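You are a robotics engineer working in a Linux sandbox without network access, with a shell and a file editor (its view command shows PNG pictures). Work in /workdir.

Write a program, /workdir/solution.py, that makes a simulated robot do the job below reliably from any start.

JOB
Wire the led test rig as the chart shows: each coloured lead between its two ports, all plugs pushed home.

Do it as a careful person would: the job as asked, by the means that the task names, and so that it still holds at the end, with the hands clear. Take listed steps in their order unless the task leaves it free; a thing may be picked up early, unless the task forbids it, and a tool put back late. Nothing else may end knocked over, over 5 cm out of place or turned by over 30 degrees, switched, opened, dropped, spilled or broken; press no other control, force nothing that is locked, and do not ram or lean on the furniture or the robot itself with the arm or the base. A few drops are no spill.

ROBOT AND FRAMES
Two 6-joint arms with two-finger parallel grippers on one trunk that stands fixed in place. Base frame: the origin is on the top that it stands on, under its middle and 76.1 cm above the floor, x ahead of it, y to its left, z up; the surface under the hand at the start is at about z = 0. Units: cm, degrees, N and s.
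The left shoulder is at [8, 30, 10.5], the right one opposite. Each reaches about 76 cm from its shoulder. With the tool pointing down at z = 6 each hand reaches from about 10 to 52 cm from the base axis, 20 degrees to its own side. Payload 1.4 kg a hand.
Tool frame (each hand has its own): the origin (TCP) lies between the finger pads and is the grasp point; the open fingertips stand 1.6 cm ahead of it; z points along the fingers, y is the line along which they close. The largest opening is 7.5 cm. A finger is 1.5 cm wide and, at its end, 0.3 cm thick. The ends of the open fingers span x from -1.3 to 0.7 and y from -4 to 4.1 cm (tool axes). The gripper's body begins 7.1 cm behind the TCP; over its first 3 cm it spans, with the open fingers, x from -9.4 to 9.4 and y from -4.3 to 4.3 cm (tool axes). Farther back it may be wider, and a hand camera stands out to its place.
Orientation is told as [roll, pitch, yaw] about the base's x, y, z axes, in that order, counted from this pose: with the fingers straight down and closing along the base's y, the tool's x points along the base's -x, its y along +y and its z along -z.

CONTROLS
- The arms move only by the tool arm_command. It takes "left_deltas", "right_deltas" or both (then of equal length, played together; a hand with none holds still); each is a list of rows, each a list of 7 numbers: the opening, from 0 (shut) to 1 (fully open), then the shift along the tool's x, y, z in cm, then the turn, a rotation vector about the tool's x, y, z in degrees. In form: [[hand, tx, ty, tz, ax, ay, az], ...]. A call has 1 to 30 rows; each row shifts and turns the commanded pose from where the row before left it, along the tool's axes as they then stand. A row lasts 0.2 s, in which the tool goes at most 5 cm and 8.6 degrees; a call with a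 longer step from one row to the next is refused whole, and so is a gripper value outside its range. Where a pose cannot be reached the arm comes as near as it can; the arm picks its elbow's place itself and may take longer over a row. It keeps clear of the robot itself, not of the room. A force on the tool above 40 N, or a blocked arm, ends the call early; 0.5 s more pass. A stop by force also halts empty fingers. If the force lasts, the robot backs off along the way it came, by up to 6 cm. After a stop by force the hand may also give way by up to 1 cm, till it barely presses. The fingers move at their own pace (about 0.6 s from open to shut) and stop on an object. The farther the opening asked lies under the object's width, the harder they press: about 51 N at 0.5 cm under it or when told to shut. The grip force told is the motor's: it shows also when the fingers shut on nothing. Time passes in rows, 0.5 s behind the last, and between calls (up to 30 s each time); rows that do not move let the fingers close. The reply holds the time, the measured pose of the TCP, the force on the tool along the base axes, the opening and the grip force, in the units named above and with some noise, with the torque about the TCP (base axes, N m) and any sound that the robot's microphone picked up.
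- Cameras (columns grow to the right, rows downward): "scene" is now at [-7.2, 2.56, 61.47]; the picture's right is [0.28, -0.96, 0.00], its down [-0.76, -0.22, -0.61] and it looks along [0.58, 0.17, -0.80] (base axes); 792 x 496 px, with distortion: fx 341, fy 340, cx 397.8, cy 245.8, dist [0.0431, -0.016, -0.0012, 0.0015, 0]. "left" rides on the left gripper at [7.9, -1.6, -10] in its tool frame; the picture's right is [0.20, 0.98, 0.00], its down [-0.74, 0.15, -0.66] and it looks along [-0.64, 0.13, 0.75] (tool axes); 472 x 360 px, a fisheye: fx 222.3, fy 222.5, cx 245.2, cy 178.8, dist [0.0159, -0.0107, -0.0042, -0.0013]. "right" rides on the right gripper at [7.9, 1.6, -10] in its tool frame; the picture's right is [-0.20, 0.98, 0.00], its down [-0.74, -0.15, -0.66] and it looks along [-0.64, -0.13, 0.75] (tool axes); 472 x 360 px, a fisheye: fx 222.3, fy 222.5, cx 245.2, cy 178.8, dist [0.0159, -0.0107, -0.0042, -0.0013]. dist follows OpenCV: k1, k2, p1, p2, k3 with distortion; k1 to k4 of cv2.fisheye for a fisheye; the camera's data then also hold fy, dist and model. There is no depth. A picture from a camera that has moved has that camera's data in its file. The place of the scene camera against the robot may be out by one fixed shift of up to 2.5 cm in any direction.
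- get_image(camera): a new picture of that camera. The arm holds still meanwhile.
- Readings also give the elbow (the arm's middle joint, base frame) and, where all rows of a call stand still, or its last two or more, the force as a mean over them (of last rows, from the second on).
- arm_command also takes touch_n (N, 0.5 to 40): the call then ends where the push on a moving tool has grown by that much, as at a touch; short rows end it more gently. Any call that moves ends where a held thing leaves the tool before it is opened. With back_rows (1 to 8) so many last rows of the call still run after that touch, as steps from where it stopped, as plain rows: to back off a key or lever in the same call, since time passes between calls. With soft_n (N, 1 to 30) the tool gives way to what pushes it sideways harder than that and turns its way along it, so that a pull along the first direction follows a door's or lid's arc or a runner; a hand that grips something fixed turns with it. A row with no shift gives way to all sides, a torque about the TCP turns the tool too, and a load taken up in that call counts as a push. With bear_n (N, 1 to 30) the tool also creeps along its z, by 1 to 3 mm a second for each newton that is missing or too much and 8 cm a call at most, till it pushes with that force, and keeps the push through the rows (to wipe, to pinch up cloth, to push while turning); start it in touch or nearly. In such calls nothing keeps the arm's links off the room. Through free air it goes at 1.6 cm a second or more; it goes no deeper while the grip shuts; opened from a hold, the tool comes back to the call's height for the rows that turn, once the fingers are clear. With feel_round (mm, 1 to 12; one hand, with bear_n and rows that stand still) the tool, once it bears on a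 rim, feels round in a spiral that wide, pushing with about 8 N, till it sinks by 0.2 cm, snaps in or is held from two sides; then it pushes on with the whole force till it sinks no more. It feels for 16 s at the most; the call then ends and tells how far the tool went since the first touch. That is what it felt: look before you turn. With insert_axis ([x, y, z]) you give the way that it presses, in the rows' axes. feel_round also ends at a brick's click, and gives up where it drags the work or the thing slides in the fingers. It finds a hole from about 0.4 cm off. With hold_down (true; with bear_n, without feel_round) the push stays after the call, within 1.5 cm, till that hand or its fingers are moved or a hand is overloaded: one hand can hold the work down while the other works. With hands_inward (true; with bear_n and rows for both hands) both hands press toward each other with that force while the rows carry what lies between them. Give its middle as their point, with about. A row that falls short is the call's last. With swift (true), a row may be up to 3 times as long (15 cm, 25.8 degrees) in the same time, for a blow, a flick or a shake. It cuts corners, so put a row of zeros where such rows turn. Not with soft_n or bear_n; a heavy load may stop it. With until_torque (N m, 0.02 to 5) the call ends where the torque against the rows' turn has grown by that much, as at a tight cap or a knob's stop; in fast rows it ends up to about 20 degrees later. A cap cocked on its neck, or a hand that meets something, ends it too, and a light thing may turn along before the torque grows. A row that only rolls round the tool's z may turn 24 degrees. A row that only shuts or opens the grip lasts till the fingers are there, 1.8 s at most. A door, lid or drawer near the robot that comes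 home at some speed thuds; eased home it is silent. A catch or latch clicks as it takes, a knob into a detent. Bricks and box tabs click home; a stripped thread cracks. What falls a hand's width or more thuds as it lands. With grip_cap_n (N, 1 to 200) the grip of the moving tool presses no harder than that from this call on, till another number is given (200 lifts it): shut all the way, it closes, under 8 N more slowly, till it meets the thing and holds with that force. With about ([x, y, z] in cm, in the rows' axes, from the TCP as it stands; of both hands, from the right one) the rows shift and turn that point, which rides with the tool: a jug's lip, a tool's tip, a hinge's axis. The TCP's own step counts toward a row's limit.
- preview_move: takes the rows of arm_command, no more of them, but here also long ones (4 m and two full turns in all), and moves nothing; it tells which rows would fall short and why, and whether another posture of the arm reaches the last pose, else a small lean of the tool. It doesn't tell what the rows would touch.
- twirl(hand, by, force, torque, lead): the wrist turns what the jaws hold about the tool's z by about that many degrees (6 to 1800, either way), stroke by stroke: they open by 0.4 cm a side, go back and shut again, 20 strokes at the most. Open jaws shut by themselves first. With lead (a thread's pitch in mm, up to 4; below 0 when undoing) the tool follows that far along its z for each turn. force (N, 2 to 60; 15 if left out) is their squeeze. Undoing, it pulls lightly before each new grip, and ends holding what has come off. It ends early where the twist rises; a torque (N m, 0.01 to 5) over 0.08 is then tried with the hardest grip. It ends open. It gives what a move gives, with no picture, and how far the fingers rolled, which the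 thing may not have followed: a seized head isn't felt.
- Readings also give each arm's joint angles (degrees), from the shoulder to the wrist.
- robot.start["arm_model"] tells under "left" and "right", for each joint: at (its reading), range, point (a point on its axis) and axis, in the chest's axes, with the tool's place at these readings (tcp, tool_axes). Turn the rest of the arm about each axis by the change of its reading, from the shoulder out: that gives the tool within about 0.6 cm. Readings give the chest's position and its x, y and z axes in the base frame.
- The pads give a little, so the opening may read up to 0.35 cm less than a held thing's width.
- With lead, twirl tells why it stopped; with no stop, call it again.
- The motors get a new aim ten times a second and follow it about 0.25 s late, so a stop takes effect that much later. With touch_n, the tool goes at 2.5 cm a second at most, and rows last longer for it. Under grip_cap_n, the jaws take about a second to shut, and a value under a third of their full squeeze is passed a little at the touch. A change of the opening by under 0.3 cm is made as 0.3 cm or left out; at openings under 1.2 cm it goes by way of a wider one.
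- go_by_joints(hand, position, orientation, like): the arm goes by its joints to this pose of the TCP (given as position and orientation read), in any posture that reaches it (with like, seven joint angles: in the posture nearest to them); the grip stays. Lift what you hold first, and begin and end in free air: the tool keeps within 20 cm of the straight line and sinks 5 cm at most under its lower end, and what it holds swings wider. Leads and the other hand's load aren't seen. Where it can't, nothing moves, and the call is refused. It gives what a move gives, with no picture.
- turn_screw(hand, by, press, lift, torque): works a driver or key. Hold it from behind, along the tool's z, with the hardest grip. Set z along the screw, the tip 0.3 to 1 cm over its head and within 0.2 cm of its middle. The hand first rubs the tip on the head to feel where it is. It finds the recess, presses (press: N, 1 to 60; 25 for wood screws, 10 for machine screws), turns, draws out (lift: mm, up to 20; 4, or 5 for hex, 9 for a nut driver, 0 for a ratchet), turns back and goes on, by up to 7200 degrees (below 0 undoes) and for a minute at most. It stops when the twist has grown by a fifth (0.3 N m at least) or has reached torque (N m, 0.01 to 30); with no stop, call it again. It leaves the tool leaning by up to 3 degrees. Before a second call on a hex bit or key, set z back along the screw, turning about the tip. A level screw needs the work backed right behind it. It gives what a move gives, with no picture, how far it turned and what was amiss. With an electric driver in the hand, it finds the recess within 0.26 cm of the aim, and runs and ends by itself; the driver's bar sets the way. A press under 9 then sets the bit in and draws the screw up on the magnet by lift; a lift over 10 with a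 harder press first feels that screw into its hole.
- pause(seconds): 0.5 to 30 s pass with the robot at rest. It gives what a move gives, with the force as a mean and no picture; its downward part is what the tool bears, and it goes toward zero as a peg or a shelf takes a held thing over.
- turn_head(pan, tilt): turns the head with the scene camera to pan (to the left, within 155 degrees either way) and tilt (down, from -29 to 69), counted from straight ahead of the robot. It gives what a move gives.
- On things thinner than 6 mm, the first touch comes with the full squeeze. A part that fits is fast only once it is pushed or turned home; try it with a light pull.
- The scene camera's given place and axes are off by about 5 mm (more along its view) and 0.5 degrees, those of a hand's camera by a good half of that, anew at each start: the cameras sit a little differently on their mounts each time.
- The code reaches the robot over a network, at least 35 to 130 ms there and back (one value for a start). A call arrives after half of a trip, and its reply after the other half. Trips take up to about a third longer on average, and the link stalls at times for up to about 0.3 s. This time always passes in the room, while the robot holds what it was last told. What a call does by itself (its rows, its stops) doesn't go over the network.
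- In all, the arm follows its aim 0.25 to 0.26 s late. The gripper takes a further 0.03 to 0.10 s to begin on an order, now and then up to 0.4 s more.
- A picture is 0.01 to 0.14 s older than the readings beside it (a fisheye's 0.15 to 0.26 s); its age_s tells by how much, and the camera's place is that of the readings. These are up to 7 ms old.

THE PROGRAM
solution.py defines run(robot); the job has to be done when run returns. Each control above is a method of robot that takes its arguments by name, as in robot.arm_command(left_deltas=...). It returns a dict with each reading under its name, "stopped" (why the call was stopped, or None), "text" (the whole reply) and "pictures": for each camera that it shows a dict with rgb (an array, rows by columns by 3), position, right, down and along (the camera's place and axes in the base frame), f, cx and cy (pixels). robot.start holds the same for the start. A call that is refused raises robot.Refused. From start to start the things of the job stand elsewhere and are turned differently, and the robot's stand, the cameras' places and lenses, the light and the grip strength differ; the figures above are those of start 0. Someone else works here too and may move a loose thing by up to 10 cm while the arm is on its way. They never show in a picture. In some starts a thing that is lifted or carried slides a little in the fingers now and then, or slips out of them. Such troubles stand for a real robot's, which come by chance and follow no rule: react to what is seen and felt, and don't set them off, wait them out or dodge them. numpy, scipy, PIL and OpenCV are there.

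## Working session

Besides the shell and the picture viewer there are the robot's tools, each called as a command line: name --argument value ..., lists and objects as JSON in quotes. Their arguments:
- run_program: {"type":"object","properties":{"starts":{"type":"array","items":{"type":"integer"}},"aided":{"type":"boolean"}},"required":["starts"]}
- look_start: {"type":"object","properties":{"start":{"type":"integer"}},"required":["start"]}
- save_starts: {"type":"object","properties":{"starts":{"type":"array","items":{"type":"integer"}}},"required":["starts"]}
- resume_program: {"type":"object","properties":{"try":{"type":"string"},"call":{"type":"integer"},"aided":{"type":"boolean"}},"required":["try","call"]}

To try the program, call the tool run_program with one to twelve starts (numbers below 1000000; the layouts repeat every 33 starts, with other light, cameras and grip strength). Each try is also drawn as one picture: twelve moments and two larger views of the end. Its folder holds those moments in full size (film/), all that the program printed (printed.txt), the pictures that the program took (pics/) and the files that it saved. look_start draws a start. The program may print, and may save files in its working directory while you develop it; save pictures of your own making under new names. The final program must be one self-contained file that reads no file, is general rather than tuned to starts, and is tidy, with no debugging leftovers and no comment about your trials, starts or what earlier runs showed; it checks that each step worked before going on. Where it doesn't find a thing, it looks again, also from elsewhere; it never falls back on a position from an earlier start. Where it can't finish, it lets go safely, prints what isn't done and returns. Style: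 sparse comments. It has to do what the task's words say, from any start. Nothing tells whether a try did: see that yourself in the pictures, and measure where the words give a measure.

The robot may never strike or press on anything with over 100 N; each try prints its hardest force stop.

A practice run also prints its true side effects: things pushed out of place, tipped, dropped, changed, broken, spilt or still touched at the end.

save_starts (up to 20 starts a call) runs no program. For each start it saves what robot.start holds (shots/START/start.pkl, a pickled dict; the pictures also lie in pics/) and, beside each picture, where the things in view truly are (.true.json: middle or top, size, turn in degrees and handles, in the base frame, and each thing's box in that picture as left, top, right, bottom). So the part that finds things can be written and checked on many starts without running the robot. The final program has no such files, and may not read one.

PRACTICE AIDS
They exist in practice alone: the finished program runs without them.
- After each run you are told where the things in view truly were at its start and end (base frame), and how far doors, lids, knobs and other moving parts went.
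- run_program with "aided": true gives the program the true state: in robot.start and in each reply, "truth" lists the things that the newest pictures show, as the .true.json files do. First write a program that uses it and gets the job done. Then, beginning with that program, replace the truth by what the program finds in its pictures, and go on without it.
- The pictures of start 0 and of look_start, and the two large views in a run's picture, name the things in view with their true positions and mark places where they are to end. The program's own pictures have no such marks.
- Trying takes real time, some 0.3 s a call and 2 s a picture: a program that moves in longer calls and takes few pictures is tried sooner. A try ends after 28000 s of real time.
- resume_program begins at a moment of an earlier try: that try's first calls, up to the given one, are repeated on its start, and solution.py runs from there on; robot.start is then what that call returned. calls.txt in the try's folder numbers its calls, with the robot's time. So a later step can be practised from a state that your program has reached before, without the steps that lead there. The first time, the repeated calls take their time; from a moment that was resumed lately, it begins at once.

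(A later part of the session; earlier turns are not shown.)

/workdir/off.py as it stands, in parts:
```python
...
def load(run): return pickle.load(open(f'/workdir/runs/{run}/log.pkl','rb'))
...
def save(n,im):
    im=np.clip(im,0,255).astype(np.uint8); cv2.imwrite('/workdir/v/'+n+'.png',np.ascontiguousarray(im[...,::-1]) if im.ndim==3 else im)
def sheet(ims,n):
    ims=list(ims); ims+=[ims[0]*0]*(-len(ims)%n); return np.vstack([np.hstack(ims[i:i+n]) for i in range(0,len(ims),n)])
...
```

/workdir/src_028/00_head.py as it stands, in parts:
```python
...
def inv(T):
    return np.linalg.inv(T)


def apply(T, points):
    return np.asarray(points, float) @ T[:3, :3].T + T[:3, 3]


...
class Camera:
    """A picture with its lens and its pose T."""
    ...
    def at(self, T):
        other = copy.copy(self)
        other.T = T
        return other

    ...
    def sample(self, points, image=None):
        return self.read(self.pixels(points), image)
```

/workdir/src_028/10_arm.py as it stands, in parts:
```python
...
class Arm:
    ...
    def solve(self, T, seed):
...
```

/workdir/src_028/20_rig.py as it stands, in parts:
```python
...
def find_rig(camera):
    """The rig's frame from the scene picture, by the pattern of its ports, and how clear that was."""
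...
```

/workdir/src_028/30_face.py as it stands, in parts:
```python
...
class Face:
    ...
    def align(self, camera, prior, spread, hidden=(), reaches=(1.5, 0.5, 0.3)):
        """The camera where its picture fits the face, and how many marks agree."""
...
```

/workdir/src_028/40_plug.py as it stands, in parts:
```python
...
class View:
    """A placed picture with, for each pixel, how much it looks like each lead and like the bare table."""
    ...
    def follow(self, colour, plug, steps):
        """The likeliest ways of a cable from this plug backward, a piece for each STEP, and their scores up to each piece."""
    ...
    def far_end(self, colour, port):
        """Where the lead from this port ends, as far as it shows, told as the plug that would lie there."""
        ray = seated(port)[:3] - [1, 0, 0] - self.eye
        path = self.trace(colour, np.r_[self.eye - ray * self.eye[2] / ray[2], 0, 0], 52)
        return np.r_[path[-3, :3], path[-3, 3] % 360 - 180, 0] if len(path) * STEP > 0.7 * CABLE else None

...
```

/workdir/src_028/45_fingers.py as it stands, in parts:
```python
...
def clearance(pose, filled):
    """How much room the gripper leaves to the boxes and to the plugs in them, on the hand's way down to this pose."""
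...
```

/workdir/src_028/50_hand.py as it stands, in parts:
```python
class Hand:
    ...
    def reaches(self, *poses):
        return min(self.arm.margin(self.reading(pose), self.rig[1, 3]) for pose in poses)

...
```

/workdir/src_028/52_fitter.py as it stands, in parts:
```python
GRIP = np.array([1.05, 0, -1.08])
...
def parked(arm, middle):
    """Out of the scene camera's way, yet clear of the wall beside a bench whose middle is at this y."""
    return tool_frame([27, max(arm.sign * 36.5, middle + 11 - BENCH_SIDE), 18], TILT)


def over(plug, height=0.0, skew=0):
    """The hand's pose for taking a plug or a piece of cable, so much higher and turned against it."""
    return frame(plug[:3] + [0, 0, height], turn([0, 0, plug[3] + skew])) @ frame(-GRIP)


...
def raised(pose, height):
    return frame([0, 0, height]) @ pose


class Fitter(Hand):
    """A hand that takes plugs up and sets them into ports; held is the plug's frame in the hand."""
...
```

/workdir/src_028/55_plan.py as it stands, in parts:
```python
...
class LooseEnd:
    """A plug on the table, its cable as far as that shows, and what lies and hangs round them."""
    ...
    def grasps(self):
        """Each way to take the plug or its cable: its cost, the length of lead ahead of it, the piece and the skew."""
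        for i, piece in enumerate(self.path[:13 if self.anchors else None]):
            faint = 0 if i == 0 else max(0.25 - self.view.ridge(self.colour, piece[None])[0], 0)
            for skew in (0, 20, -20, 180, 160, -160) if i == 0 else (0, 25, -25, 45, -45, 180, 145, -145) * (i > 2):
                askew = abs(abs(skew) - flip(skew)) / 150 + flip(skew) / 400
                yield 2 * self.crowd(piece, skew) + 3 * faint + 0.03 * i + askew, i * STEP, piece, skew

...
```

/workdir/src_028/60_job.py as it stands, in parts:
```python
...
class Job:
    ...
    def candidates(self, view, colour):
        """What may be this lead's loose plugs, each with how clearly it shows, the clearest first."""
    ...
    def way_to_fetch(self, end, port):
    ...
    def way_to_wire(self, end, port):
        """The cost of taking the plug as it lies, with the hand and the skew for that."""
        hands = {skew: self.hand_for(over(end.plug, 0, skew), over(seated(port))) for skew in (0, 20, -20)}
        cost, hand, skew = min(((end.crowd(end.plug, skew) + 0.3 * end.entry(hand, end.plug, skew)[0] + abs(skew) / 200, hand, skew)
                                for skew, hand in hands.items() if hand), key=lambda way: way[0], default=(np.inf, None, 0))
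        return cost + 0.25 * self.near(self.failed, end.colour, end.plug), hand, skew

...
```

run_program --starts '[5000,5001,5002,5003,5004,5005,5006,5007,5008,5009,5010,5011]'

```text
start 5000: the program ran to its end; ended at 782 s after 523 calls; force stops 0; side effects: none; picture: runs/028_start5000/film.png
truly, at the start (base frame, cm): black test lead middle [24.3, 36.7, 0.3]; black test plug middle [34.9, 35.5, 0.6], turned -109.0 degrees; black test plug middle [33.4, 31.2, 0.6], turned -109.0 degrees; red test lead middle [25.7, 25.3, 0.3]; red test plug middle [36.0, 27.6, 0.6], turned -90.0 degrees; red test plug middle [36.0, 23.0, 0.6], turned -90.0 degrees; orange test lead middle [29.0, 13.2, 0.3]; orange test plug middle [39.3, 15.6, 0.6], turned -90.0 degrees; orange test plug middle [39.3, 11.0, 0.6], turned -90.0 degrees; blue test lead middle [24.4, 3.1, 0.3]; blue test plug middle [34.4, 6.7, 0.6], turned -83.0 degrees; blue test plug middle [35.0, 2.1, 0.6], turned -83.0 degrees; yellow test lead middle [23.4, -11.0, 0.3]; yellow test plug middle [32.2, -5.0, 0.6], turned -68.0 degrees; yellow test plug middle [33.9, -9.3, 0.6], turned -68.0 degrees; green test lead middle [28.0, -17.2, 0.3]
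truly, at the end (base frame, cm): black test lead middle [36.1, 20.5, 2.8]; black test plug middle [43.4, 9.6, 4.0], turned -90.0 degrees; black test plug middle [43.4, 31.4, 4.0], turned -90.0 degrees; red test lead middle [33.5, 30.0, 2.1]; red test plug middle [43.4, 35.6, 4.0], turned -90.0 degrees; red test plug middle [43.4, 24.6, 4.0], turned -90.0 degrees; orange test lead middle [33.3, 17.0, 2.1]; orange test plug middle [43.4, 20.4, 4.0], turned -90.0 degrees; orange test plug middle [43.4, 13.8, 4.0], turned -90.0 degrees; blue test lead middle [35.3, -6.2, 2.4]; blue test plug middle [43.4, -13.6, 4.0], turned -90.0 degrees; blue test plug middle [43.4, 1.2, 4.0], turned -90.0 degrees; yellow test lead middle [33.9, -2.0, 2.0]; yellow test plug middle [43.4, 5.4, 4.0], turned -90.0 degrees; yellow test plug middle [43.4, -9.4, 4.0], turned -90.0 degrees; green test lead middle [34.5, -14.8, 2.2]
All plugs are home.

start 5001: the program ran to its end; ended at 791 s after 540 calls; force stops 0; side effects: none; picture: runs/028_start5001/film.png
truly, at the start (base frame, cm): black test lead middle [26.9, 30.0, 0.6]; black test plug middle [28.5, 40.6, 0.7], turned -23.0 degrees; black test plug middle [35.4, 37.5, 0.7], turned -39.0 degrees; red test lead middle [28.0, 29.7, 0.3]; red test plug middle [38.7, 27.7, 0.6], turned -111.0 degrees; red test plug middle [36.3, 23.8, 0.6], turned -109.0 degrees; orange test lead middle [26.9, 19.5, 0.3]; orange test plug middle [37.3, 17.2, 0.6], turned -116.0 degrees; orange test plug middle [35.3, 13.0, 0.6], turned -116.0 degrees; blue test lead middle [28.1, 1.6, 0.3]; blue test plug middle [37.3, 6.9, 0.6], turned -73.0 degrees; blue test plug middle [38.6, 2.5, 0.6], turned -73.0 degrees;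 yellow test lead middle [28.2, -7.9, 0.3]; yellow test plug middle [37.6, -3.2, 0.6], turned -76.0 degrees; yellow test plug middle [38.8, -7.6, 0.6], turned -76.0 degrees; green test lead middle [18.3, -18.5, 0.3]
truly, at the end (base frame, cm): black test lead middle [37.2, 20.1, 2.8]; black test plug middle [43.4, 9.6, 4.0], turned -91.0 degrees; black test plug middle [43.4, 31.4, 4.0], turned -90.0 degrees; red test lead middle [33.5, 30.1, 2.1]; red test plug middle [43.4, 35.6, 4.0], turned -90.0 degrees; red test plug middle [43.4, 24.6, 4.0], turned -90.0 degrees; orange test lead middle [33.3, 16.8, 2.1]; orange test plug middle [43.4, 20.4, 4.0], turned -90.0 degrees; orange test plug middle [43.4, 13.8, 4.0], turned -90.0 degrees; blue test lead middle [33.9, -5.2, 2.2]; blue test plug middle [43.4, 1.2, 4.0], turned -90.0 degrees; blue test plug middle [43.4, -13.6, 4.0], turned -90.0 degrees; yellow test lead middle [34.0, -2.9, 2.2]; yellow test plug middle [43.4, 5.4, 4.0], turned -89.0 degrees; yellow test plug middle [43.4, -9.4, 4.0], turned -90.0 degrees; green test lead middle [34.4, -14.9, 2.6]
All plugs are home.

start 5002: the program ran to its end; ended at 787 s after 530 calls; force stops 0; side effects: none; picture: runs/028_start5002/film.png
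truly, at the start (base frame, cm): black test lead middle [25.4, 29.0, 0.3]; black test plug middle [35.5, 25.7, 0.6], turned -120.0 degrees; black test plug middle [33.2, 21.7, 0.6], turned -120.0 degrees; red test lead middle [19.9, 13.4, 0.3]; red test plug middle [30.5, 14.5, 0.6], turned -97.0 degrees; red test plug middle [29.8, 9.9, 0.7], turned -96.0 degrees; orange test lead middle [29.1, 10.4, 0.3]; orange test plug middle [39.2, 7.1, 0.6], turned -121.0 degrees; orange test plug middle [36.9, 3.2, 0.6], turned -121.0 degrees; blue test lead middle [28.5, -2.0, 0.3]; blue test plug middle [39.1, -1.6, 0.6], turned -100.0 degrees; blue test plug middle [38.3, -6.1, 0.6], turned -100.0 degrees; yellow test lead middle [19.2, -6.0, 0.3]; yellow test plug middle [29.8, -6.4, 0.6], turned -105.0 degrees; yellow test plug middle [28.6, -10.9, 0.6], turned -105.0 degrees; green test lead middle [22.3, -20.2, 0.3]
truly, at the end (base frame, cm): black test lead middle [35.0, 10.5, 2.7]; black test plug middle [43.4, 21.4, 4.0], turned -90.0 degrees; black test plug middle [43.4, -0.4, 4.0], turned -91.0 degrees; red test lead middle [33.5, 20.2, 2.2]; red test plug middle [43.4, 25.6, 4.0], turned -90.0 degrees; red test plug middle [43.4, 14.6, 4.0], turned -90.0 degrees; orange test lead middle [33.3, 7.3, 2.1]; orange test plug middle [43.4, 10.4, 4.0], turned -90.0 degrees; orange test plug middle [43.4, 3.8, 4.0], turned -90.0 degrees; blue test lead middle [33.8, -16.2, 2.1]; blue test plug middle [43.4, -8.8, 4.0], turned -90.0 degrees; blue test plug middle [43.4, -23.6, 4.0], turned -90.0 degrees; yellow test lead middle [33.8, -12.0, 2.2]; yellow test plug middle [43.4, -4.6, 4.0], turned -90.0 degrees; yellow test plug middle [43.4, -19.4, 4.0], turned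 -90.0 degrees; green test lead middle [34.5, -24.9, 2.1]
All plugs are home.

start 5003: the program ran to its end; ended at 864 s after 571 calls; force stops 0; side effects: none; picture: runs/028_start5003/film.png
truly, at the start (base frame, cm): black test lead middle [23.9, 30.8, 0.4]; black test plug middle [33.7, 35.0, 0.6], turned -81.0 degrees; black test plug middle [34.4, 30.3, 0.7], turned -80.0 degrees; red test lead middle [29.4, 26.8, 0.3]; red test plug middle [40.2, 26.6, 0.6], turned -102.0 degrees; red test plug middle [38.7, 22.2, 0.6], turned -104.0 degrees; orange test lead middle [20.9, 16.0, 0.3]; orange test plug middle [31.5, 15.9, 0.6], turned -103.0 degrees; orange test plug middle [30.4, 11.5, 0.6], turned -103.0 degrees; blue test lead middle [22.9, 8.3, 0.3]; blue test plug middle [33.4, 7.1, 0.6], turned -109.0 degrees; blue test plug middle [32.0, 2.8, 0.6], turned -109.0 degrees; yellow test lead middle [26.8, -5.2, 0.3]; yellow test plug middle [37.4, -4.9, 0.6], turned -101.0 degrees; yellow test plug middle [36.5, -9.4, 0.6], turned -101.0 degrees; green test lead middle [25.0, -16.7, 0.3]
truly, at the end (base frame, cm): black test lead middle [37.8, 20.5, 2.9]; black test plug middle [43.4, 9.6, 4.0], turned -90.0 degrees; black test plug middle [43.4, 31.4, 4.0], turned -90.0 degrees; red test lead middle [33.5, 30.0, 2.2]; red test plug middle [43.4, 35.6, 4.0], turned -90.0 degrees; red test plug middle [43.4, 24.6, 4.0], turned -90.0 degrees; orange test lead middle [33.3, 17.1, 2.2]; orange test plug middle [43.4, 20.4, 4.0], turned -90.0 degrees; orange test plug middle [43.4, 13.8, 4.0], turned -90.0 degrees; blue test lead middle [33.9, -5.1, 2.2]; blue test plug middle [43.4, 1.2, 4.0], turned -90.0 degrees; blue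 test plug middle [43.4, -13.6, 4.0], turned -90.0 degrees; yellow test lead middle [34.0, -3.0, 2.2]; yellow test plug middle [43.4, 5.4, 4.0], turned -90.0 degrees; yellow test plug middle [43.4, -9.4, 4.0], turned -90.0 degrees; green test lead middle [34.4, -14.8, 2.4]
All plugs are home.

start 5004: the program ran to its end; ended at 757 s after 504 calls; force stops 0; side effects: none; picture: runs/028_start5004/film.png
truly, at the start (base frame, cm): black test lead middle [29.2, 21.7, 0.3]; black test plug middle [37.7, 28.1, 0.6], turned -65.0 degrees; black test plug middle [39.6, 23.9, 0.6], turned -65.0 degrees; red test lead middle [27.0, 13.1, 0.3]; red test plug middle [36.5, 17.8, 0.6], turned -77.0 degrees; red test plug middle [37.6, 13.3, 0.6], turned -77.0 degrees; orange test lead middle [28.2, 4.0, 0.3]; orange test plug middle [38.5, 6.6, 0.6], turned -89.0 degrees; orange test plug middle [38.6, 2.0, 0.6], turned -89.0 degrees; blue test lead middle [23.4, -4.1, 0.3]; blue test plug middle [33.7, -1.5, 0.6], turned -88.0 degrees; blue test plug middle [33.8, -6.1, 0.6], turned -88.0 degrees; yellow test lead middle [22.7, -11.7, 0.5]; yellow test plug middle [32.8, -14.3, 0.8], turned 79.0 degrees; yellow test plug middle [30.6, -17.6, 0.6], turned 48.0 degrees; green test lead middle [24.8, -24.1, 0.3]
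truly, at the end (base frame, cm): black test lead middle [36.2, 10.4, 2.8]; black test plug middle [43.4, -0.4, 4.0], turned -90.0 degrees; black test plug middle [43.4, 21.4, 4.0], turned -90.0 degrees; red test lead middle [33.5, 20.1, 2.1]; red test plug middle [43.4, 25.6, 4.0], turned -90.0 degrees; red test plug middle [43.4, 14.6, 4.0], turned -90.0 degrees; orange test lead middle [33.3, 6.9, 2.1]; orange test plug middle [43.4, 10.4, 4.0], turned -90.0 degrees; orange test plug middle [43.4, 3.8, 4.0], turned -90.0 degrees; blue test lead middle [35.2, -16.3, 2.8]; blue test plug middle [43.4, -23.6, 4.0], turned -90.0 degrees; blue test plug middle [43.4, -8.8, 4.0], turned -90.0 degrees; yellow test lead middle [35.4, -12.2, 2.3]; yellow test plug middle [43.4, -4.6, 4.0], turned 91.0 degrees; yellow test plug middle [43.4, -19.4, 4.0], turned 90.0 degrees; green test lead middle [34.5, -24.9, 2.2]
All plugs are home.

start 5005: the program ran to its end; ended at 1035 s after 736 calls; force stops 0; side effects: none; picture: runs/028_start5005/film.png
truly, at the start (base frame, cm): black test lead middle [21.7, 42.8, 0.3]; black test plug middle [32.2, 44.6, 0.6], turned -93.0 degrees; black test plug middle [32.0, 40.0, 0.6], turned -93.0 degrees; red test lead middle [19.4, 29.3, 0.3]; red test plug middle [29.8, 31.1, 0.6], turned -93.0 degrees; red test plug middle [29.6, 26.5, 0.6], turned -93.0 degrees; orange test lead middle [25.5, 20.4, 0.3]; orange test plug middle [36.0, 22.1, 0.6], turned -93.0 degrees; orange test plug middle [35.7, 17.5, 0.6], turned -93.0 degrees; blue test lead middle [26.0, 6.1, 0.3]; blue test plug middle [35.9, 10.0, 0.6], turned -81.0 degrees; blue test plug middle [36.6, 5.5, 0.6], turned -81.0 degrees;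 yellow test lead middle [23.8, -1.4, 0.3]; yellow test plug middle [34.3, 0.1, 0.6], turned -94.0 degrees; yellow test plug middle [33.9, -4.4, 0.6], turned -94.0 degrees; green test lead middle [19.7, -13.1, 0.3]
truly, at the end (base frame, cm): black test lead middle [36.8, 28.2, 3.6]; black test plug middle [43.3, 36.4, 4.0], turned -90.0 degrees; black test plug middle [43.4, 14.6, 4.0], turned -91.0 degrees; red test lead middle [34.2, 35.3, 3.3]; red test plug middle [43.4, 40.6, 4.0], turned 89.0 degrees; red test plug middle [43.4, 29.6, 4.0], turned -90.0 degrees; orange test lead middle [33.3, 22.1, 2.1]; orange test plug middle [43.4, 25.4, 4.0], turned -90.0 degrees; orange test plug middle [43.4, 18.8, 4.0], turned -90.0 degrees; blue test lead middle [35.1, -1.2, 2.5]; blue test plug middle [43.4, -8.6, 4.0], turned -90.0 degrees; blue test plug middle [43.4, 6.2, 4.0], turned -90.0 degrees; yellow test lead middle [33.9, 2.9, 2.0]; yellow test plug middle [43.4, 10.4, 4.0], turned -90.0 degrees; yellow test plug middle [43.4, -4.4, 4.0], turned -90.0 degrees; green test lead middle [34.5, -9.8, 2.3]
All plugs are home.

start 5006: the program ran to its end; ended at 1190 s after 765 calls; force stops 0; side effects: none; picture: runs/028_start5006/film.png
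truly, at the start (base frame, cm): black test lead middle [23.8, 46.2, 0.3]; black test plug middle [34.5, 46.6, 0.6], turned -101.0 degrees; black test plug middle [33.6, 42.0, 0.6], turned -101.0 degrees; red test lead middle [21.4, 27.3, 0.3]; red test plug middle [30.9, 32.0, 0.6], turned -76.0 degrees; red test plug middle [32.0, 27.5, 0.6], turned -76.0 degrees; orange test lead middle [22.6, 20.6, 0.3]; orange test plug middle [32.8, 23.2, 0.6], turned -88.0 degrees; orange test plug middle [33.0, 18.6, 0.6], turned -88.0 degrees; blue test lead middle [23.1, 12.1, 0.3]; blue test plug middle [33.6, 13.8, 0.6], turned -93.0 degrees; blue test plug middle [33.3, 9.2, 0.6], turned -93.0 degrees; yellow test lead middle [16.3, 0.7, 0.3]; yellow test plug middle [26.9, 0.7, 0.6], turned -103.0 degrees; yellow test plug middle [25.9, -3.8, 0.6], turned -103.0 degrees; green test lead middle [15.4, -8.6, 0.3]
truly, at the end (base frame, cm): black test lead middle [29.9, 25.5, 2.8]; black test plug middle [38.4, 36.4, 4.0], turned -90.0 degrees; black test plug middle [38.4, 14.6, 4.0], turned -90.0 degrees; red test lead middle [28.6, 35.0, 2.0]; red test plug middle [38.4, 40.6, 4.0], turned -90.0 degrees; red test plug middle [38.4, 29.6, 4.0], turned -90.0 degrees; orange test lead middle [28.3, 22.1, 2.1]; orange test plug middle [38.4, 25.4, 4.0], turned -90.0 degrees; orange test plug middle [38.4, 18.8, 4.0], turned -90.0 degrees; blue test lead middle [28.8, -1.2, 2.1]; blue test plug middle [38.4, 6.2, 4.0], turned -90.0 degrees; blue test plug middle [38.4, -8.6, 4.0], turned -90.0 degrees; yellow test lead middle [28.8, 2.9, 2.3]; yellow test plug middle [38.4, 10.4, 4.0], turned -90.0 degrees; yellow test plug middle [38.4, -4.4, 4.0], turned -90.0 degrees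; green test lead middle [29.8, -9.0, 2.4]
All plugs are home.

start 5007: the program ran to its end; ended at 871 s after 567 calls; force stops 0; side effects: none; picture: runs/028_start5007/film.png
truly, at the start (base frame, cm): black test lead middle [25.0, 27.8, 0.3]; black test plug middle [32.1, 35.7, 0.6], turned -53.0 degrees; black test plug middle [34.8, 32.0, 0.6], turned -52.0 degrees; red test lead middle [21.1, 19.1, 0.3]; red test plug middle [29.5, 25.6, 0.6], turned -65.0 degrees; red test plug middle [31.4, 21.4, 0.6], turned -65.0 degrees; orange test lead middle [29.2, 16.3, 0.3]; orange test plug middle [39.8, 18.8, 0.6], turned -99.0 degrees; orange test plug middle [39.1, 14.2, 0.6], turned -99.0 degrees; blue test lead middle [24.5, 3.2, 0.3]; blue test plug middle [35.1, 4.2, 0.6], turned -97.0 degrees; blue test plug middle [34.5, -0.4, 0.6], turned -97.0 degrees; yellow test lead middle [29.6, -11.7, 0.3]; yellow test plug middle [37.9, -5.1, 0.6], turned -64.0 degrees; yellow test plug middle [39.9, -9.2, 0.6], turned -64.0 degrees; green test lead middle [26.0, -20.4, 0.3]
truly, at the end (base frame, cm): black test lead middle [37.5, 20.5, 3.5]; black test plug middle [43.4, 9.6, 4.0], turned -91.0 degrees; black test plug middle [43.4, 31.4, 4.0], turned -90.0 degrees; red test lead middle [34.7, 30.3, 2.3]; red test plug middle [43.4, 24.6, 4.0], turned -90.0 degrees; red test plug middle [43.4, 35.6, 4.0], turned -90.0 degrees; orange test lead middle [33.5, 15.5, 2.2]; orange test plug middle [43.4, 20.4, 4.0], turned -90.0 degrees; orange test plug middle [43.4, 13.8, 4.0], turned -90.0 degrees; blue test lead middle [33.9, -5.2, 2.3]; blue test plug middle [43.4, 1.2, 4.0], turned -90.0 degrees; blue test plug middle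 [43.4, -13.6, 4.0], turned -90.0 degrees; yellow test lead middle [34.0, -2.8, 2.2]; yellow test plug middle [43.4, 5.4, 4.0], turned -89.0 degrees; yellow test plug middle [43.4, -9.4, 4.0], turned -89.0 degrees; green test lead middle [34.5, -14.7, 2.3]
All plugs are home.

start 5008: the program ran to its end; ended at 891 s after 565 calls; force stops 0; side effects: none; picture: runs/028_start5008/film.png
truly, at the start (base frame, cm): black test lead middle [22.1, 26.7, 0.3]; black test plug middle [32.4, 29.0, 0.6], turned -90.0 degrees; black test plug middle [32.5, 24.4, 0.6], turned -90.0 degrees; red test lead middle [24.6, 13.9, 0.3]; red test plug middle [34.7, 17.4, 0.6], turned -84.0 degrees; red test plug middle [35.2, 12.8, 0.6], turned -84.0 degrees; orange test lead middle [21.7, 0.2, 0.3]; orange test plug middle [31.3, 5.3, 0.6], turned -72.0 degrees; orange test plug middle [32.0, 0.9, 0.7], turned -73.0 degrees; blue test lead middle [23.0, -1.8, 0.5]; blue test plug middle [33.2, -4.8, 0.6], turned -121.0 degrees; blue test plug middle [30.8, -8.9, 0.6], turned -115.0 degrees; yellow test lead middle [29.0, -11.6, 0.3]; yellow test plug middle [39.7, -10.7, 0.6], turned -106.0 degrees; yellow test plug middle [38.5, -15.1, 0.6], turned -106.0 degrees; green test lead middle [24.7, -26.1, 0.3]
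truly, at the end (base frame, cm): black test lead middle [35.3, 11.5, 2.3]; black test plug middle [43.4, 21.4, 4.0], turned -90.0 degrees; black test plug middle [43.4, -0.4, 4.0], turned -91.0 degrees; red test lead middle [34.9, 16.9, 1.9]; red test plug middle [43.4, 25.6, 4.0], turned -90.0 degrees; red test plug middle [43.4, 14.6, 4.0], turned -90.0 degrees; orange test lead middle [37.1, 1.4, 3.2]; orange test plug middle [43.4, 10.3, 4.0], turned -88.0 degrees; orange test plug middle [43.4, 3.8, 4.0], turned -90.0 degrees; blue test lead middle [37.2, -12.3, 3.5]; blue test plug middle [43.4, -23.6, 4.0], turned -91.0 degrees; blue test plug middle [43.4, -8.8, 4.0], turned -90.0 degrees; yellow test lead middle [34.0, -12.6, 2.0]; yellow test plug middle [43.4, -4.6, 4.0], turned -90.0 degrees; yellow test plug middle [43.4, -19.4, 4.0], turned -90.0 degrees; green test lead middle [34.5, -24.8, 2.2]
All plugs are home.

start 5009: the program ran to its end; ended at 1101 s after 749 calls; force stops 0; side effects: none; picture: runs/028_start5009/film.png
truly, at the start (base frame, cm): black test lead middle [26.9, 35.2, 0.3]; black test plug middle [37.4, 34.3, 0.6], turned -108.0 degrees; black test plug middle [36.0, 29.9, 0.6], turned -108.0 degrees; red test lead middle [19.4, 22.2, 0.3]; red test plug middle [30.0, 22.9, 0.6], turned -99.0 degrees; red test plug middle [29.3, 18.4, 0.6], turned -99.0 degrees; orange test lead middle [26.9, 12.1, 0.3]; orange test plug middle [37.2, 15.3, 0.6], turned -85.0 degrees; orange test plug middle [37.3, 10.7, 0.6], turned -86.0 degrees; blue test lead middle [21.6, 5.7, 0.3]; blue test plug middle [31.8, 5.4, 0.6], turned -106.0 degrees; blue test plug middle [31.6, 1.4, 0.6], turned -104.0 degrees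; yellow test lead middle [25.7, -6.0, 0.3]; yellow test plug middle [35.4, -2.9, 0.6], turned -76.0 degrees; yellow test plug middle [36.5, -7.4, 0.6], turned -76.0 degrees; green test lead middle [13.8, -9.3, 0.3]
truly, at the end (base frame, cm): black test lead middle [34.9, 20.4, 2.7]; black test plug middle [43.4, 31.4, 4.0], turned -90.0 degrees; black test plug middle [43.4, 9.6, 4.0], turned -90.0 degrees; red test lead middle [33.4, 30.2, 3.2]; red test plug middle [43.4, 35.6, 4.0], turned -90.0 degrees; red test plug middle [43.4, 24.6, 4.0], turned -90.0 degrees; orange test lead middle [33.3, 17.1, 2.1]; orange test plug middle [43.4, 20.4, 4.0], turned -90.0 degrees; orange test plug middle [43.4, 13.8, 4.0], turned -90.0 degrees; blue test lead middle [34.1, -4.9, 2.1]; blue test plug middle [43.4, 1.2, 4.0], turned -90.0 degrees; blue test plug middle [43.4, -13.6, 4.0], turned -91.0 degrees; yellow test lead middle [34.0, -2.9, 2.2]; yellow test plug middle [43.4, 5.4, 4.0], turned -89.0 degrees; yellow test plug middle [43.4, -9.4, 4.0], turned -90.0 degrees; green test lead middle [34.5, -15.2, 2.6]
All plugs are home.

start 5010: the program ran to its end; ended at 793 s after 519 calls; force stops 0; side effects: none; picture: runs/028_start5010/film.png
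truly, at the start (base frame, cm): black test lead middle [21.5, 28.1, 0.3]; black test plug middle [32.1, 27.0, 0.6], turned -108.0 degrees; black test plug middle [30.7, 22.6, 0.6], turned -108.0 degrees; red test lead middle [21.0, 17.4, 0.3]; red test plug middle [31.6, 17.9, 0.6], turned -100.0 degrees; red test plug middle [30.8, 13.3, 0.6], turned -100.0 degrees; orange test lead middle [24.0, 5.9, 0.3]; orange test plug middle [34.3, 8.3, 0.6], turned -90.0 degrees; orange test plug middle [34.3, 3.7, 0.6], turned -90.0 degrees; blue test lead middle [20.9, -2.4, 0.3]; blue test plug middle [31.5, -1.6, 0.6], turned -99.0 degrees; blue test plug middle [30.8, -6.2, 0.6], turned -99.0 degrees; yellow test lead middle [28.5, -9.2, 0.3]; yellow test plug middle [39.0, -6.8, 0.6], turned -95.0 degrees; yellow test plug middle [38.6, -11.4, 0.6], turned -95.0 degrees; green test lead middle [26.6, -31.0, 0.5]
truly, at the end (base frame, cm): black test lead middle [35.2, 9.9, 2.4]; black test plug middle [43.4, 21.4, 4.0], turned -90.0 degrees; black test plug middle [43.4, -0.4, 4.0], turned -90.0 degrees; red test lead middle [33.5, 20.1, 2.2]; red test plug middle [43.4, 25.6, 4.0], turned -90.0 degrees; red test plug middle [43.4, 14.6, 4.0], turned -90.0 degrees; orange test lead middle [33.3, 7.0, 2.0]; orange test plug middle [43.4, 10.4, 4.0], turned -90.0 degrees; orange test plug middle [43.4, 3.8, 4.0], turned -90.0 degrees; blue test lead middle [35.1, -16.1, 2.9]; blue test plug middle [43.4, -23.6, 4.0], turned -90.0 degrees; blue test plug middle [43.4, -8.8, 4.0], turned -90.0 degrees; yellow test lead middle [33.9, -12.5, 2.0]; yellow test plug middle [43.4, -4.6, 4.0], turned -90.0 degrees; yellow test plug middle [43.4, -19.4, 4.0], turned -90.0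 degrees; green test lead middle [34.5, -24.8, 2.2]
Not done: the purple lead is not home in port 12 from the left.

start 5011: the program ran to its end; ended at 1331 s after 920 calls; force stops 0; side effects: none; picture: runs/028_start5011/film.png
truly, at the start (base frame, cm): black test lead middle [31.0, 38.9, 0.3]; black test plug middle [41.5, 37.2, 0.6], turned -112.0 degrees; black test plug middle [39.8, 32.9, 0.6], turned -112.0 degrees; red test lead middle [21.0, 15.6, 0.3]; red test plug middle [30.7, 20.2, 0.6], turned -78.0 degrees; red test plug middle [31.5, 15.4, 0.6], turned -74.0 degrees; orange test lead middle [29.2, 11.5, 0.4]; orange test plug middle [38.8, 13.9, 0.6], turned -91.0 degrees; orange test plug middle [40.2, 9.4, 0.6], turned -92.0 degrees; blue test lead middle [27.6, 0.2, 0.3]; blue test plug middle [38.2, 1.2, 0.6], turned -97.0 degrees; blue test plug middle [37.6, -3.3, 0.6], turned -97.0 degrees; yellow test lead middle [23.2, -8.6, 0.3]; yellow test plug middle [33.7, -7.3, 0.6], turned -96.0 degrees; yellow test plug middle [33.2, -11.9, 0.6], turned -96.0 degrees; green test lead middle [26.8, -21.1, 0.3]
truly, at the end (base frame, cm): black test lead middle [35.2, 15.5, 2.1]; black test plug middle [43.4, 26.4, 4.0], turned -90.0 degrees; black test plug middle [43.4, 4.6, 4.0], turned -90.0 degrees; red test lead middle [34.2, 23.1, 2.4]; red test plug middle [43.4, 30.6, 4.0], turned -90.0 degrees; red test plug middle [43.4, 19.6, 4.0], turned -90.0 degrees; orange test lead middle [33.6, 14.1, 2.4]; orange test plug middle [43.4, 15.4, 4.0], turned -90.0 degrees; orange test plug middle [43.4, 8.8, 4.0], turned -90.0 degrees; blue test lead middle [34.7, -10.8, 2.4]; blue test plug middle [43.4,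 -18.6, 4.0], turned -91.0 degrees; blue test plug middle [43.4, -3.8, 4.0], turned -89.0 degrees; yellow test lead middle [34.1, -8.5, 2.2]; yellow test plug middle [43.4, 0.4, 4.0], turned -90.0 degrees; yellow test plug middle [43.4, -14.4, 4.0], turned -90.0 degrees; green test lead middle [34.4, -19.8, 2.7]
All plugs are home.
```

```bash
cd /workdir; ls runs/028_start5010 runs/028_start5010/film; ls runs/028_start5010/pics | tail -30; tail -32 runs/028_start5010/calls.txt | tr '\n' ';'; cat fin.py
```

```text
runs/028_start5010:
calls.txt
film
film.png
pics
printed.txt
solution.py

runs/028_start5010/film:
00_0s.png
01_41s.png
02_124s.png
03_195s.png
04_348s.png
05_446s.png
06_568s.png
07_682s.png
08_786s.png
09_789s.png
10_793s.png
11_793s.png
533_left.json
533_left.png
536_left.json
536_left.png
549_scene.json
549_scene.png
550_scene.json
550_scene.png
551_scene.json
551_scene.png
552_scene.json
552_scene.png
553_scene.json
553_scene.png
554_scene.json
554_scene.png
555_scene.json
555_scene.png
556_scene.json
556_scene.png
557_scene.json
557_scene.png
558_scene.json
558_scene.png
559_scene.json
559_scene.png
560_scene.json
560_scene.png
561_scene.json
561_scene.png
488 762.7 s arm_command;489 762.8 s get_image;490 764.8 s arm_command;491 765.8 s arm_command;492 765.9 s get_image;493 768.5 s arm_command;494 769.5 s arm_command;495 769.6 s get_image;496 771.4 s arm_command;497 772.4 s arm_command;498 773.4 s arm_command;499 774.5 s arm_command;500 775.5 s arm_command;501 776.7 s arm_command;502 777.9 s arm_command;503 779.1 s arm_command;504 781.2 s arm_command;505 783.0 s arm_command;506 783.8 s go_by_joints;507 783.9 s get_image;508 784.8 s get_image;509 785.6 s get_image;510 786.4 s get_image;511 787.2 s get_image;512 788.0 s get_image;513 788.8 s get_image;514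 789.6 s get_image;515 790.4 s get_image;516 791.3 s get_image;517 791.9 s get_image;518 792.7 s get_image;519 793.4 s get_image;from off import *
# last scene picture of each try, rectified at port height: fin.py RUN
ims=[];k=.1
for d in sorted(glob.glob(f'runs/{sys.argv[1]}*')):
    S,L=load(d[5:]); sc=shots(L,'scene'); eye=[e['more']['cam'] for e,c in sc if 'cam' in e.get('more',{})][0]
    y,x=np.meshgrid(np.arange(40,-40,-k),np.arange(5,-19,-k)); im=sc[-1][1].at(eye).sample(np.dstack([x,y,0*x+4]))
    im=np.ascontiguousarray(255*np.clip(im/np.percentile(im,97),0,1)**.8); cv2.putText(im,d[9:],(5,232),0,.6,(0,0,255),2); ims.append(im)
save('b',sheet(ims,2))
```

View /workdir/runs/028_start5010/film.png

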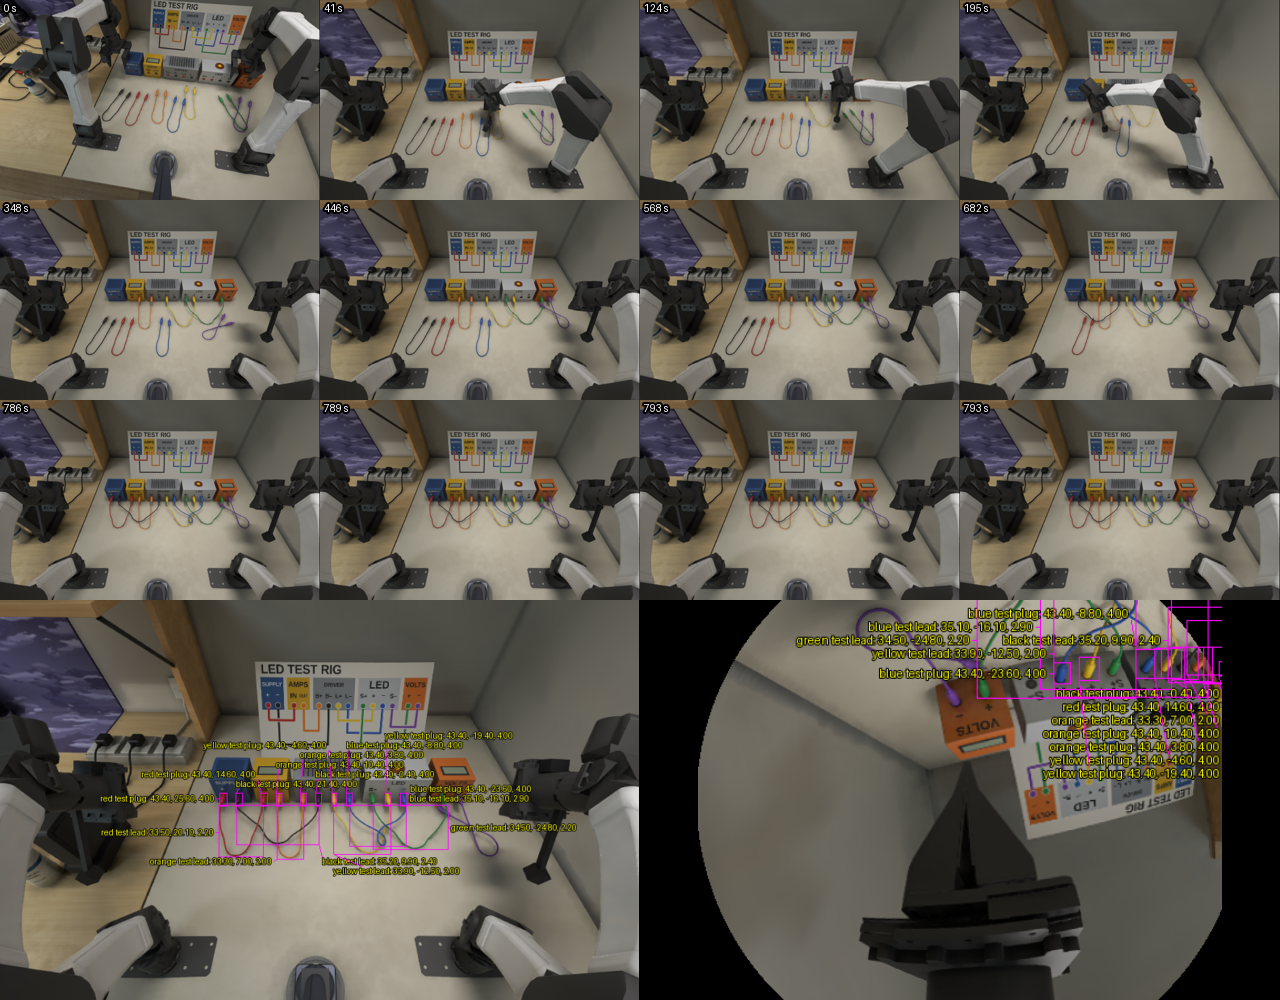

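```bash
cd /workdir; cat t28.py | head -40; cat runs/028_start5010/pics/561_scene.json | head -c 700; ls runs/028_start5010/pics | head -12; ls shots/27
```

```text
from off import *
import time
# planned order on the starting layouts, with the model's own landing
notes=[]
import off; off.note=lambda *a,**k: notes.append(a)
class R:
    def __init__(s,S): s.start=S; s.Refused=Exception
import os
cache=pickle.load(open('v/lay.pkl','rb')) if os.path.exists('v/lay.pkl') else {}
for s in range(33):
    S=pickle.load(open(f'shots/{s}/start.pkl','rb')); J=Job(R(S))
    if s not in cache:
        c=Camera(S['pictures']['scene']); rig=find_rig(c)[0]; c=c.at(inv(rig)@c.T); c=J.face.align(c,c.T,np.array([1.5,1.5,1.5,.4,.4,.4]))[0]; V=View(c)
        cache[s]=rig,{col:V.find_plugs(col) for col in CHART}
    rig,F=cache[s]; J.hands=[Fitter(a,rig,J.face,J.filled) for a in J.arms]
    loose={col:[p for p,c in f[:2] if c>.8] for col,f in F.items()}; low=[f"{c[:3]}{[round(x[1],2) for x in F[c][:3]]}" for c in CHART if len(loose[c])<2 or (len(F[c])>2 and F[c][2][1]>.75)]
    loose={c:p for c,p in loose.items() if len(p)==2}; wired=[]; o=''; t=time.time()
    while loose:
        col,p,port=plan(loose,wired,J.reachable); q=[e for e in loose[col] if e is not p][0]; B,tg=landing(p,q,port)
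        o+=f" {col[:3]}{'L' if p[1]>q[1] else 'R'}{port}" +(f"[{notes[-1][1]:.1f}]" if not wired else ''); wired.append(col); del loose[col]
    print(s,o,*low)
pickle.dump(cache,open('v/lay.pkl','wb'))
{"position": [-6.47, 0.0, 61.91], "right": [0.0002, -1.0, 0.0], "down": [-0.7668, -0.0002, -0.6418], "along": [0.6418, 0.0001, -0.7668], "f": 344.5, "cx": 397.8, "cy": 245.8, "fy": 343.5, "dist": [0.0431, -0.016, -0.0012, 0.0015, 0], "model": "radial", "age_s": 0.043}000_left.json
000_left.png
000_right.json
000_right.png
000_scene.json
000_scene.png
007_scene.json
007_scene.png
009_left.json
009_left.png
012_left.json
012_left.png
pics
start.pkl
```

```bash
cd /workdir; cat > un.py <<'E'
from off import *
import off, json
from PIL import Image
# helpers for unaided (log-less) tries
NOTES=[]; off.note=lambda *a,**k: NOTES.append(a)
class R:
    def __init__(s,S): s.start=S; s.Refused=Exception
def pic(f):
    d=json.load(open(f[:-4]+'.json')); d['rgb']=np.array(Image.open(f).convert('RGB')); return Camera(d)
def scenes(run): return sorted(glob.glob(f'/workdir/runs/{run}/pics/*_scene.png'),key=lambda f:int(f.split('/')[-1].split('_')[0]))[1:]
def job_of(run):
    J=Job(R(pickle.load(open('/workdir/shots/%d/start.pkl'%(int(run.split('start')[1])%33),'rb'))))
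    c=pic(scenes(run)[0]); rig=find_rig(c)[0]; c=c.at(inv(rig)@c.T); J.eye=J.face.align(c,c.T,np.array([1.5,1.5,1.5,.4,.4,.4]))[0].T
    J.hands=[Fitter(a,rig,J.face,J.filled) for a in J.arms]; J.rig=rig
    for a in J.arms: a.q=a.solve(parked(a,rig[1,3]),a.zero)
    return J
def rect(c,z=0.5,ys=(45,-45),xs=(3,-28),k=.1):
    y,x=np.meshgrid(np.arange(*ys,-k),np.arange(*xs,-k)); im=c.sample(np.dstack([x,y,0*x+z]))
    return np.ascontiguousarray(255*np.clip(im/np.percentile(im,97),0,1)**.8)
E
cat > t38.py <<'E'
from un import *
run='028_start5010'; J=job_of(run); F=scenes(run); print([f.split('/')[-1][:3] for f in F], J.rig[:3,3])
ims=[rect(pic(f).at(J.eye),ys=(-15,-50),k=.1) for f in F[5:11]+F[-1:]]
J.filled.update(set(range(14))-{11}); v=View(pic(F[-1]).at(J.eye))
found=J.candidates(v,'purple'); print(found)
end=LooseEnd(v,'purple',found[0][1],J.filled); print(end.path)
print(J.way_to_wire(end,11))
for cost,length,piece,skew in end.grasps():
    low=over(piece,0,skew); h=J.hands[1]
    if skew in(0,20,-20,180,45,-45): print(round(cost,2),round(length,1),skew,'clear %.1f'%clearance(low,J.filled),'reach %.0f %.0f'%(h.reaches(low),h.reaches(raised(low,10))),end=' | ')
save('b',sheet(ims,4))
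E
python3 t38.py
```

```text
['007', '023', '064', '103', '144', '189', '230', '267', '305', '320', '321', '322', '323', '324', '364', '404', '439', '478', '513', '549', '550', '551', '552', '553', '554', '555', '556', '557', '558', '559', '560', '561'] [43.6 -5.2  0. ]
[(np.float64(0.815868644324417), array([ -2.9 , -28.1 ,   0.64,   4.98,   0.  ]))]
[[ -2.9  -28.1    0.64   4.98   0.  ]
 [ -3.6  -28.16   0.64   4.98   0.  ]
 [ -4.29 -28.22   0.64   4.98   0.  ]]
(inf, None, 0)
0.0 0.0 0 clear -0.5 reach 36 53 | 0.13 0.0 20 clear -0.6 reach 40 52 | 0.13 0.0 -20 clear -0.4 reach 36 53 | 0.45 0.0 180 clear -8.9 reach -56 -56 | 
```

View /workdir/v/b.png

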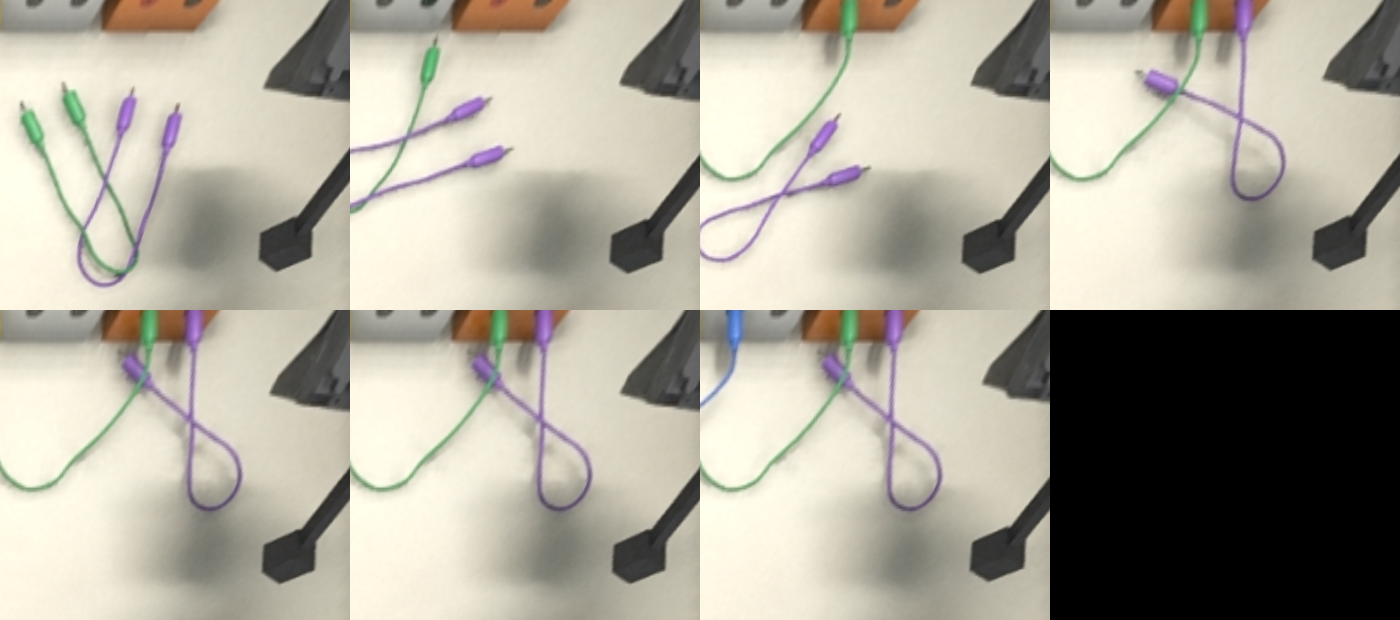

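```bash
cd /workdir; cat > t39.py <<'E'
from un import *
run='028_start5010'; J=job_of(run); F=scenes(run)
J.filled.update(set(range(14))-{11}); ims=[]
for f in F[9],F[-1]:
  v=View(pic(f).at(J.eye)); p0=J.candidates(v,'purple')[0][1]
  for p in [v.far_end('purple',13)]+[p0+[0,0,0,d,0] for d in (0,30,-30)]:
    im=rect(v.camera,ys=(-15,-50))
    if p is not None:
        end=LooseEnd(v,'purple',p,J.filled); w=J.way_to_fetch(end,11)
        print(p,len(end.path),v.follow('purple',p,16)[1].max().round(2),J.way_to_wire(end,11)[0],NOTES[-1],w and (w[1],w[2],w[3],apply(w[4],GRIP)))
        for q in end.path: cv2.circle(im,(int((-15-q[1])*10),int((3-q[0])*10)),1,(255,0,0),-1)
        if w: q=apply(w[4],GRIP); cv2.arrowedLine(im,*[(int((-15-a[1])*10),int((3-a[0])*10)) for a in (w[1],q)],(0,0,255),1)
    ims.append(im)
save('b',sheet(ims,4))
E
python3 t39.py
```

```text
[ -4.92 -30.77   0.64  45.     0.  ] 19 3.71 0.1530302 ('cost', np.float64(0.5264311312341192)) (array([ -7.22, -33.4 ,   0.64,  52.5 ,   0.  ]), 3.5, 0, array([-11.72, -38.4 ,   0.64]))
[ -2.9  -28.1    0.64   4.69   0.  ] 3 0.0 inf ('cost', inf) None
[ -2.9  -28.1    0.64  34.69   0.  ] 19 2.52 inf ('cost', np.float64(0.9843186997732497)) (array([ -5.52, -31.25,   0.64,  57.19,   0.  ]), 4.199999999999999, 0, array([-11.52, -26.25,   0.64]))
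[ -2.9  -28.1    0.64 -25.31   0.  ] 3 0.0 inf ('cost', inf) None
[ -4.98 -30.86   0.64  45.     0.  ] 19 3.7 0.1556051 ('cost', np.float64(0.51503785467152)) (array([ -7.21, -33.54,   0.64,  52.5 ,   0.  ]), 3.5, 0, array([-10.21, -37.54,   0.64]))
[ -2.9  -28.1    0.64   4.98   0.  ] 3 0.0 inf ('cost', inf) None
[ -2.9  -28.1    0.64  34.98   0.  ] 19 2.52 inf ('cost', np.float64(1.1002536033263577)) (array([ -5.16, -30.66,   0.64,  64.98,   0.  ]), 3.5, 0, array([-11.16, -25.66,   0.64]))
[ -2.9  -28.1    0.64 -25.02   0.  ] 3 0.0 inf ('cost', inf) None
```

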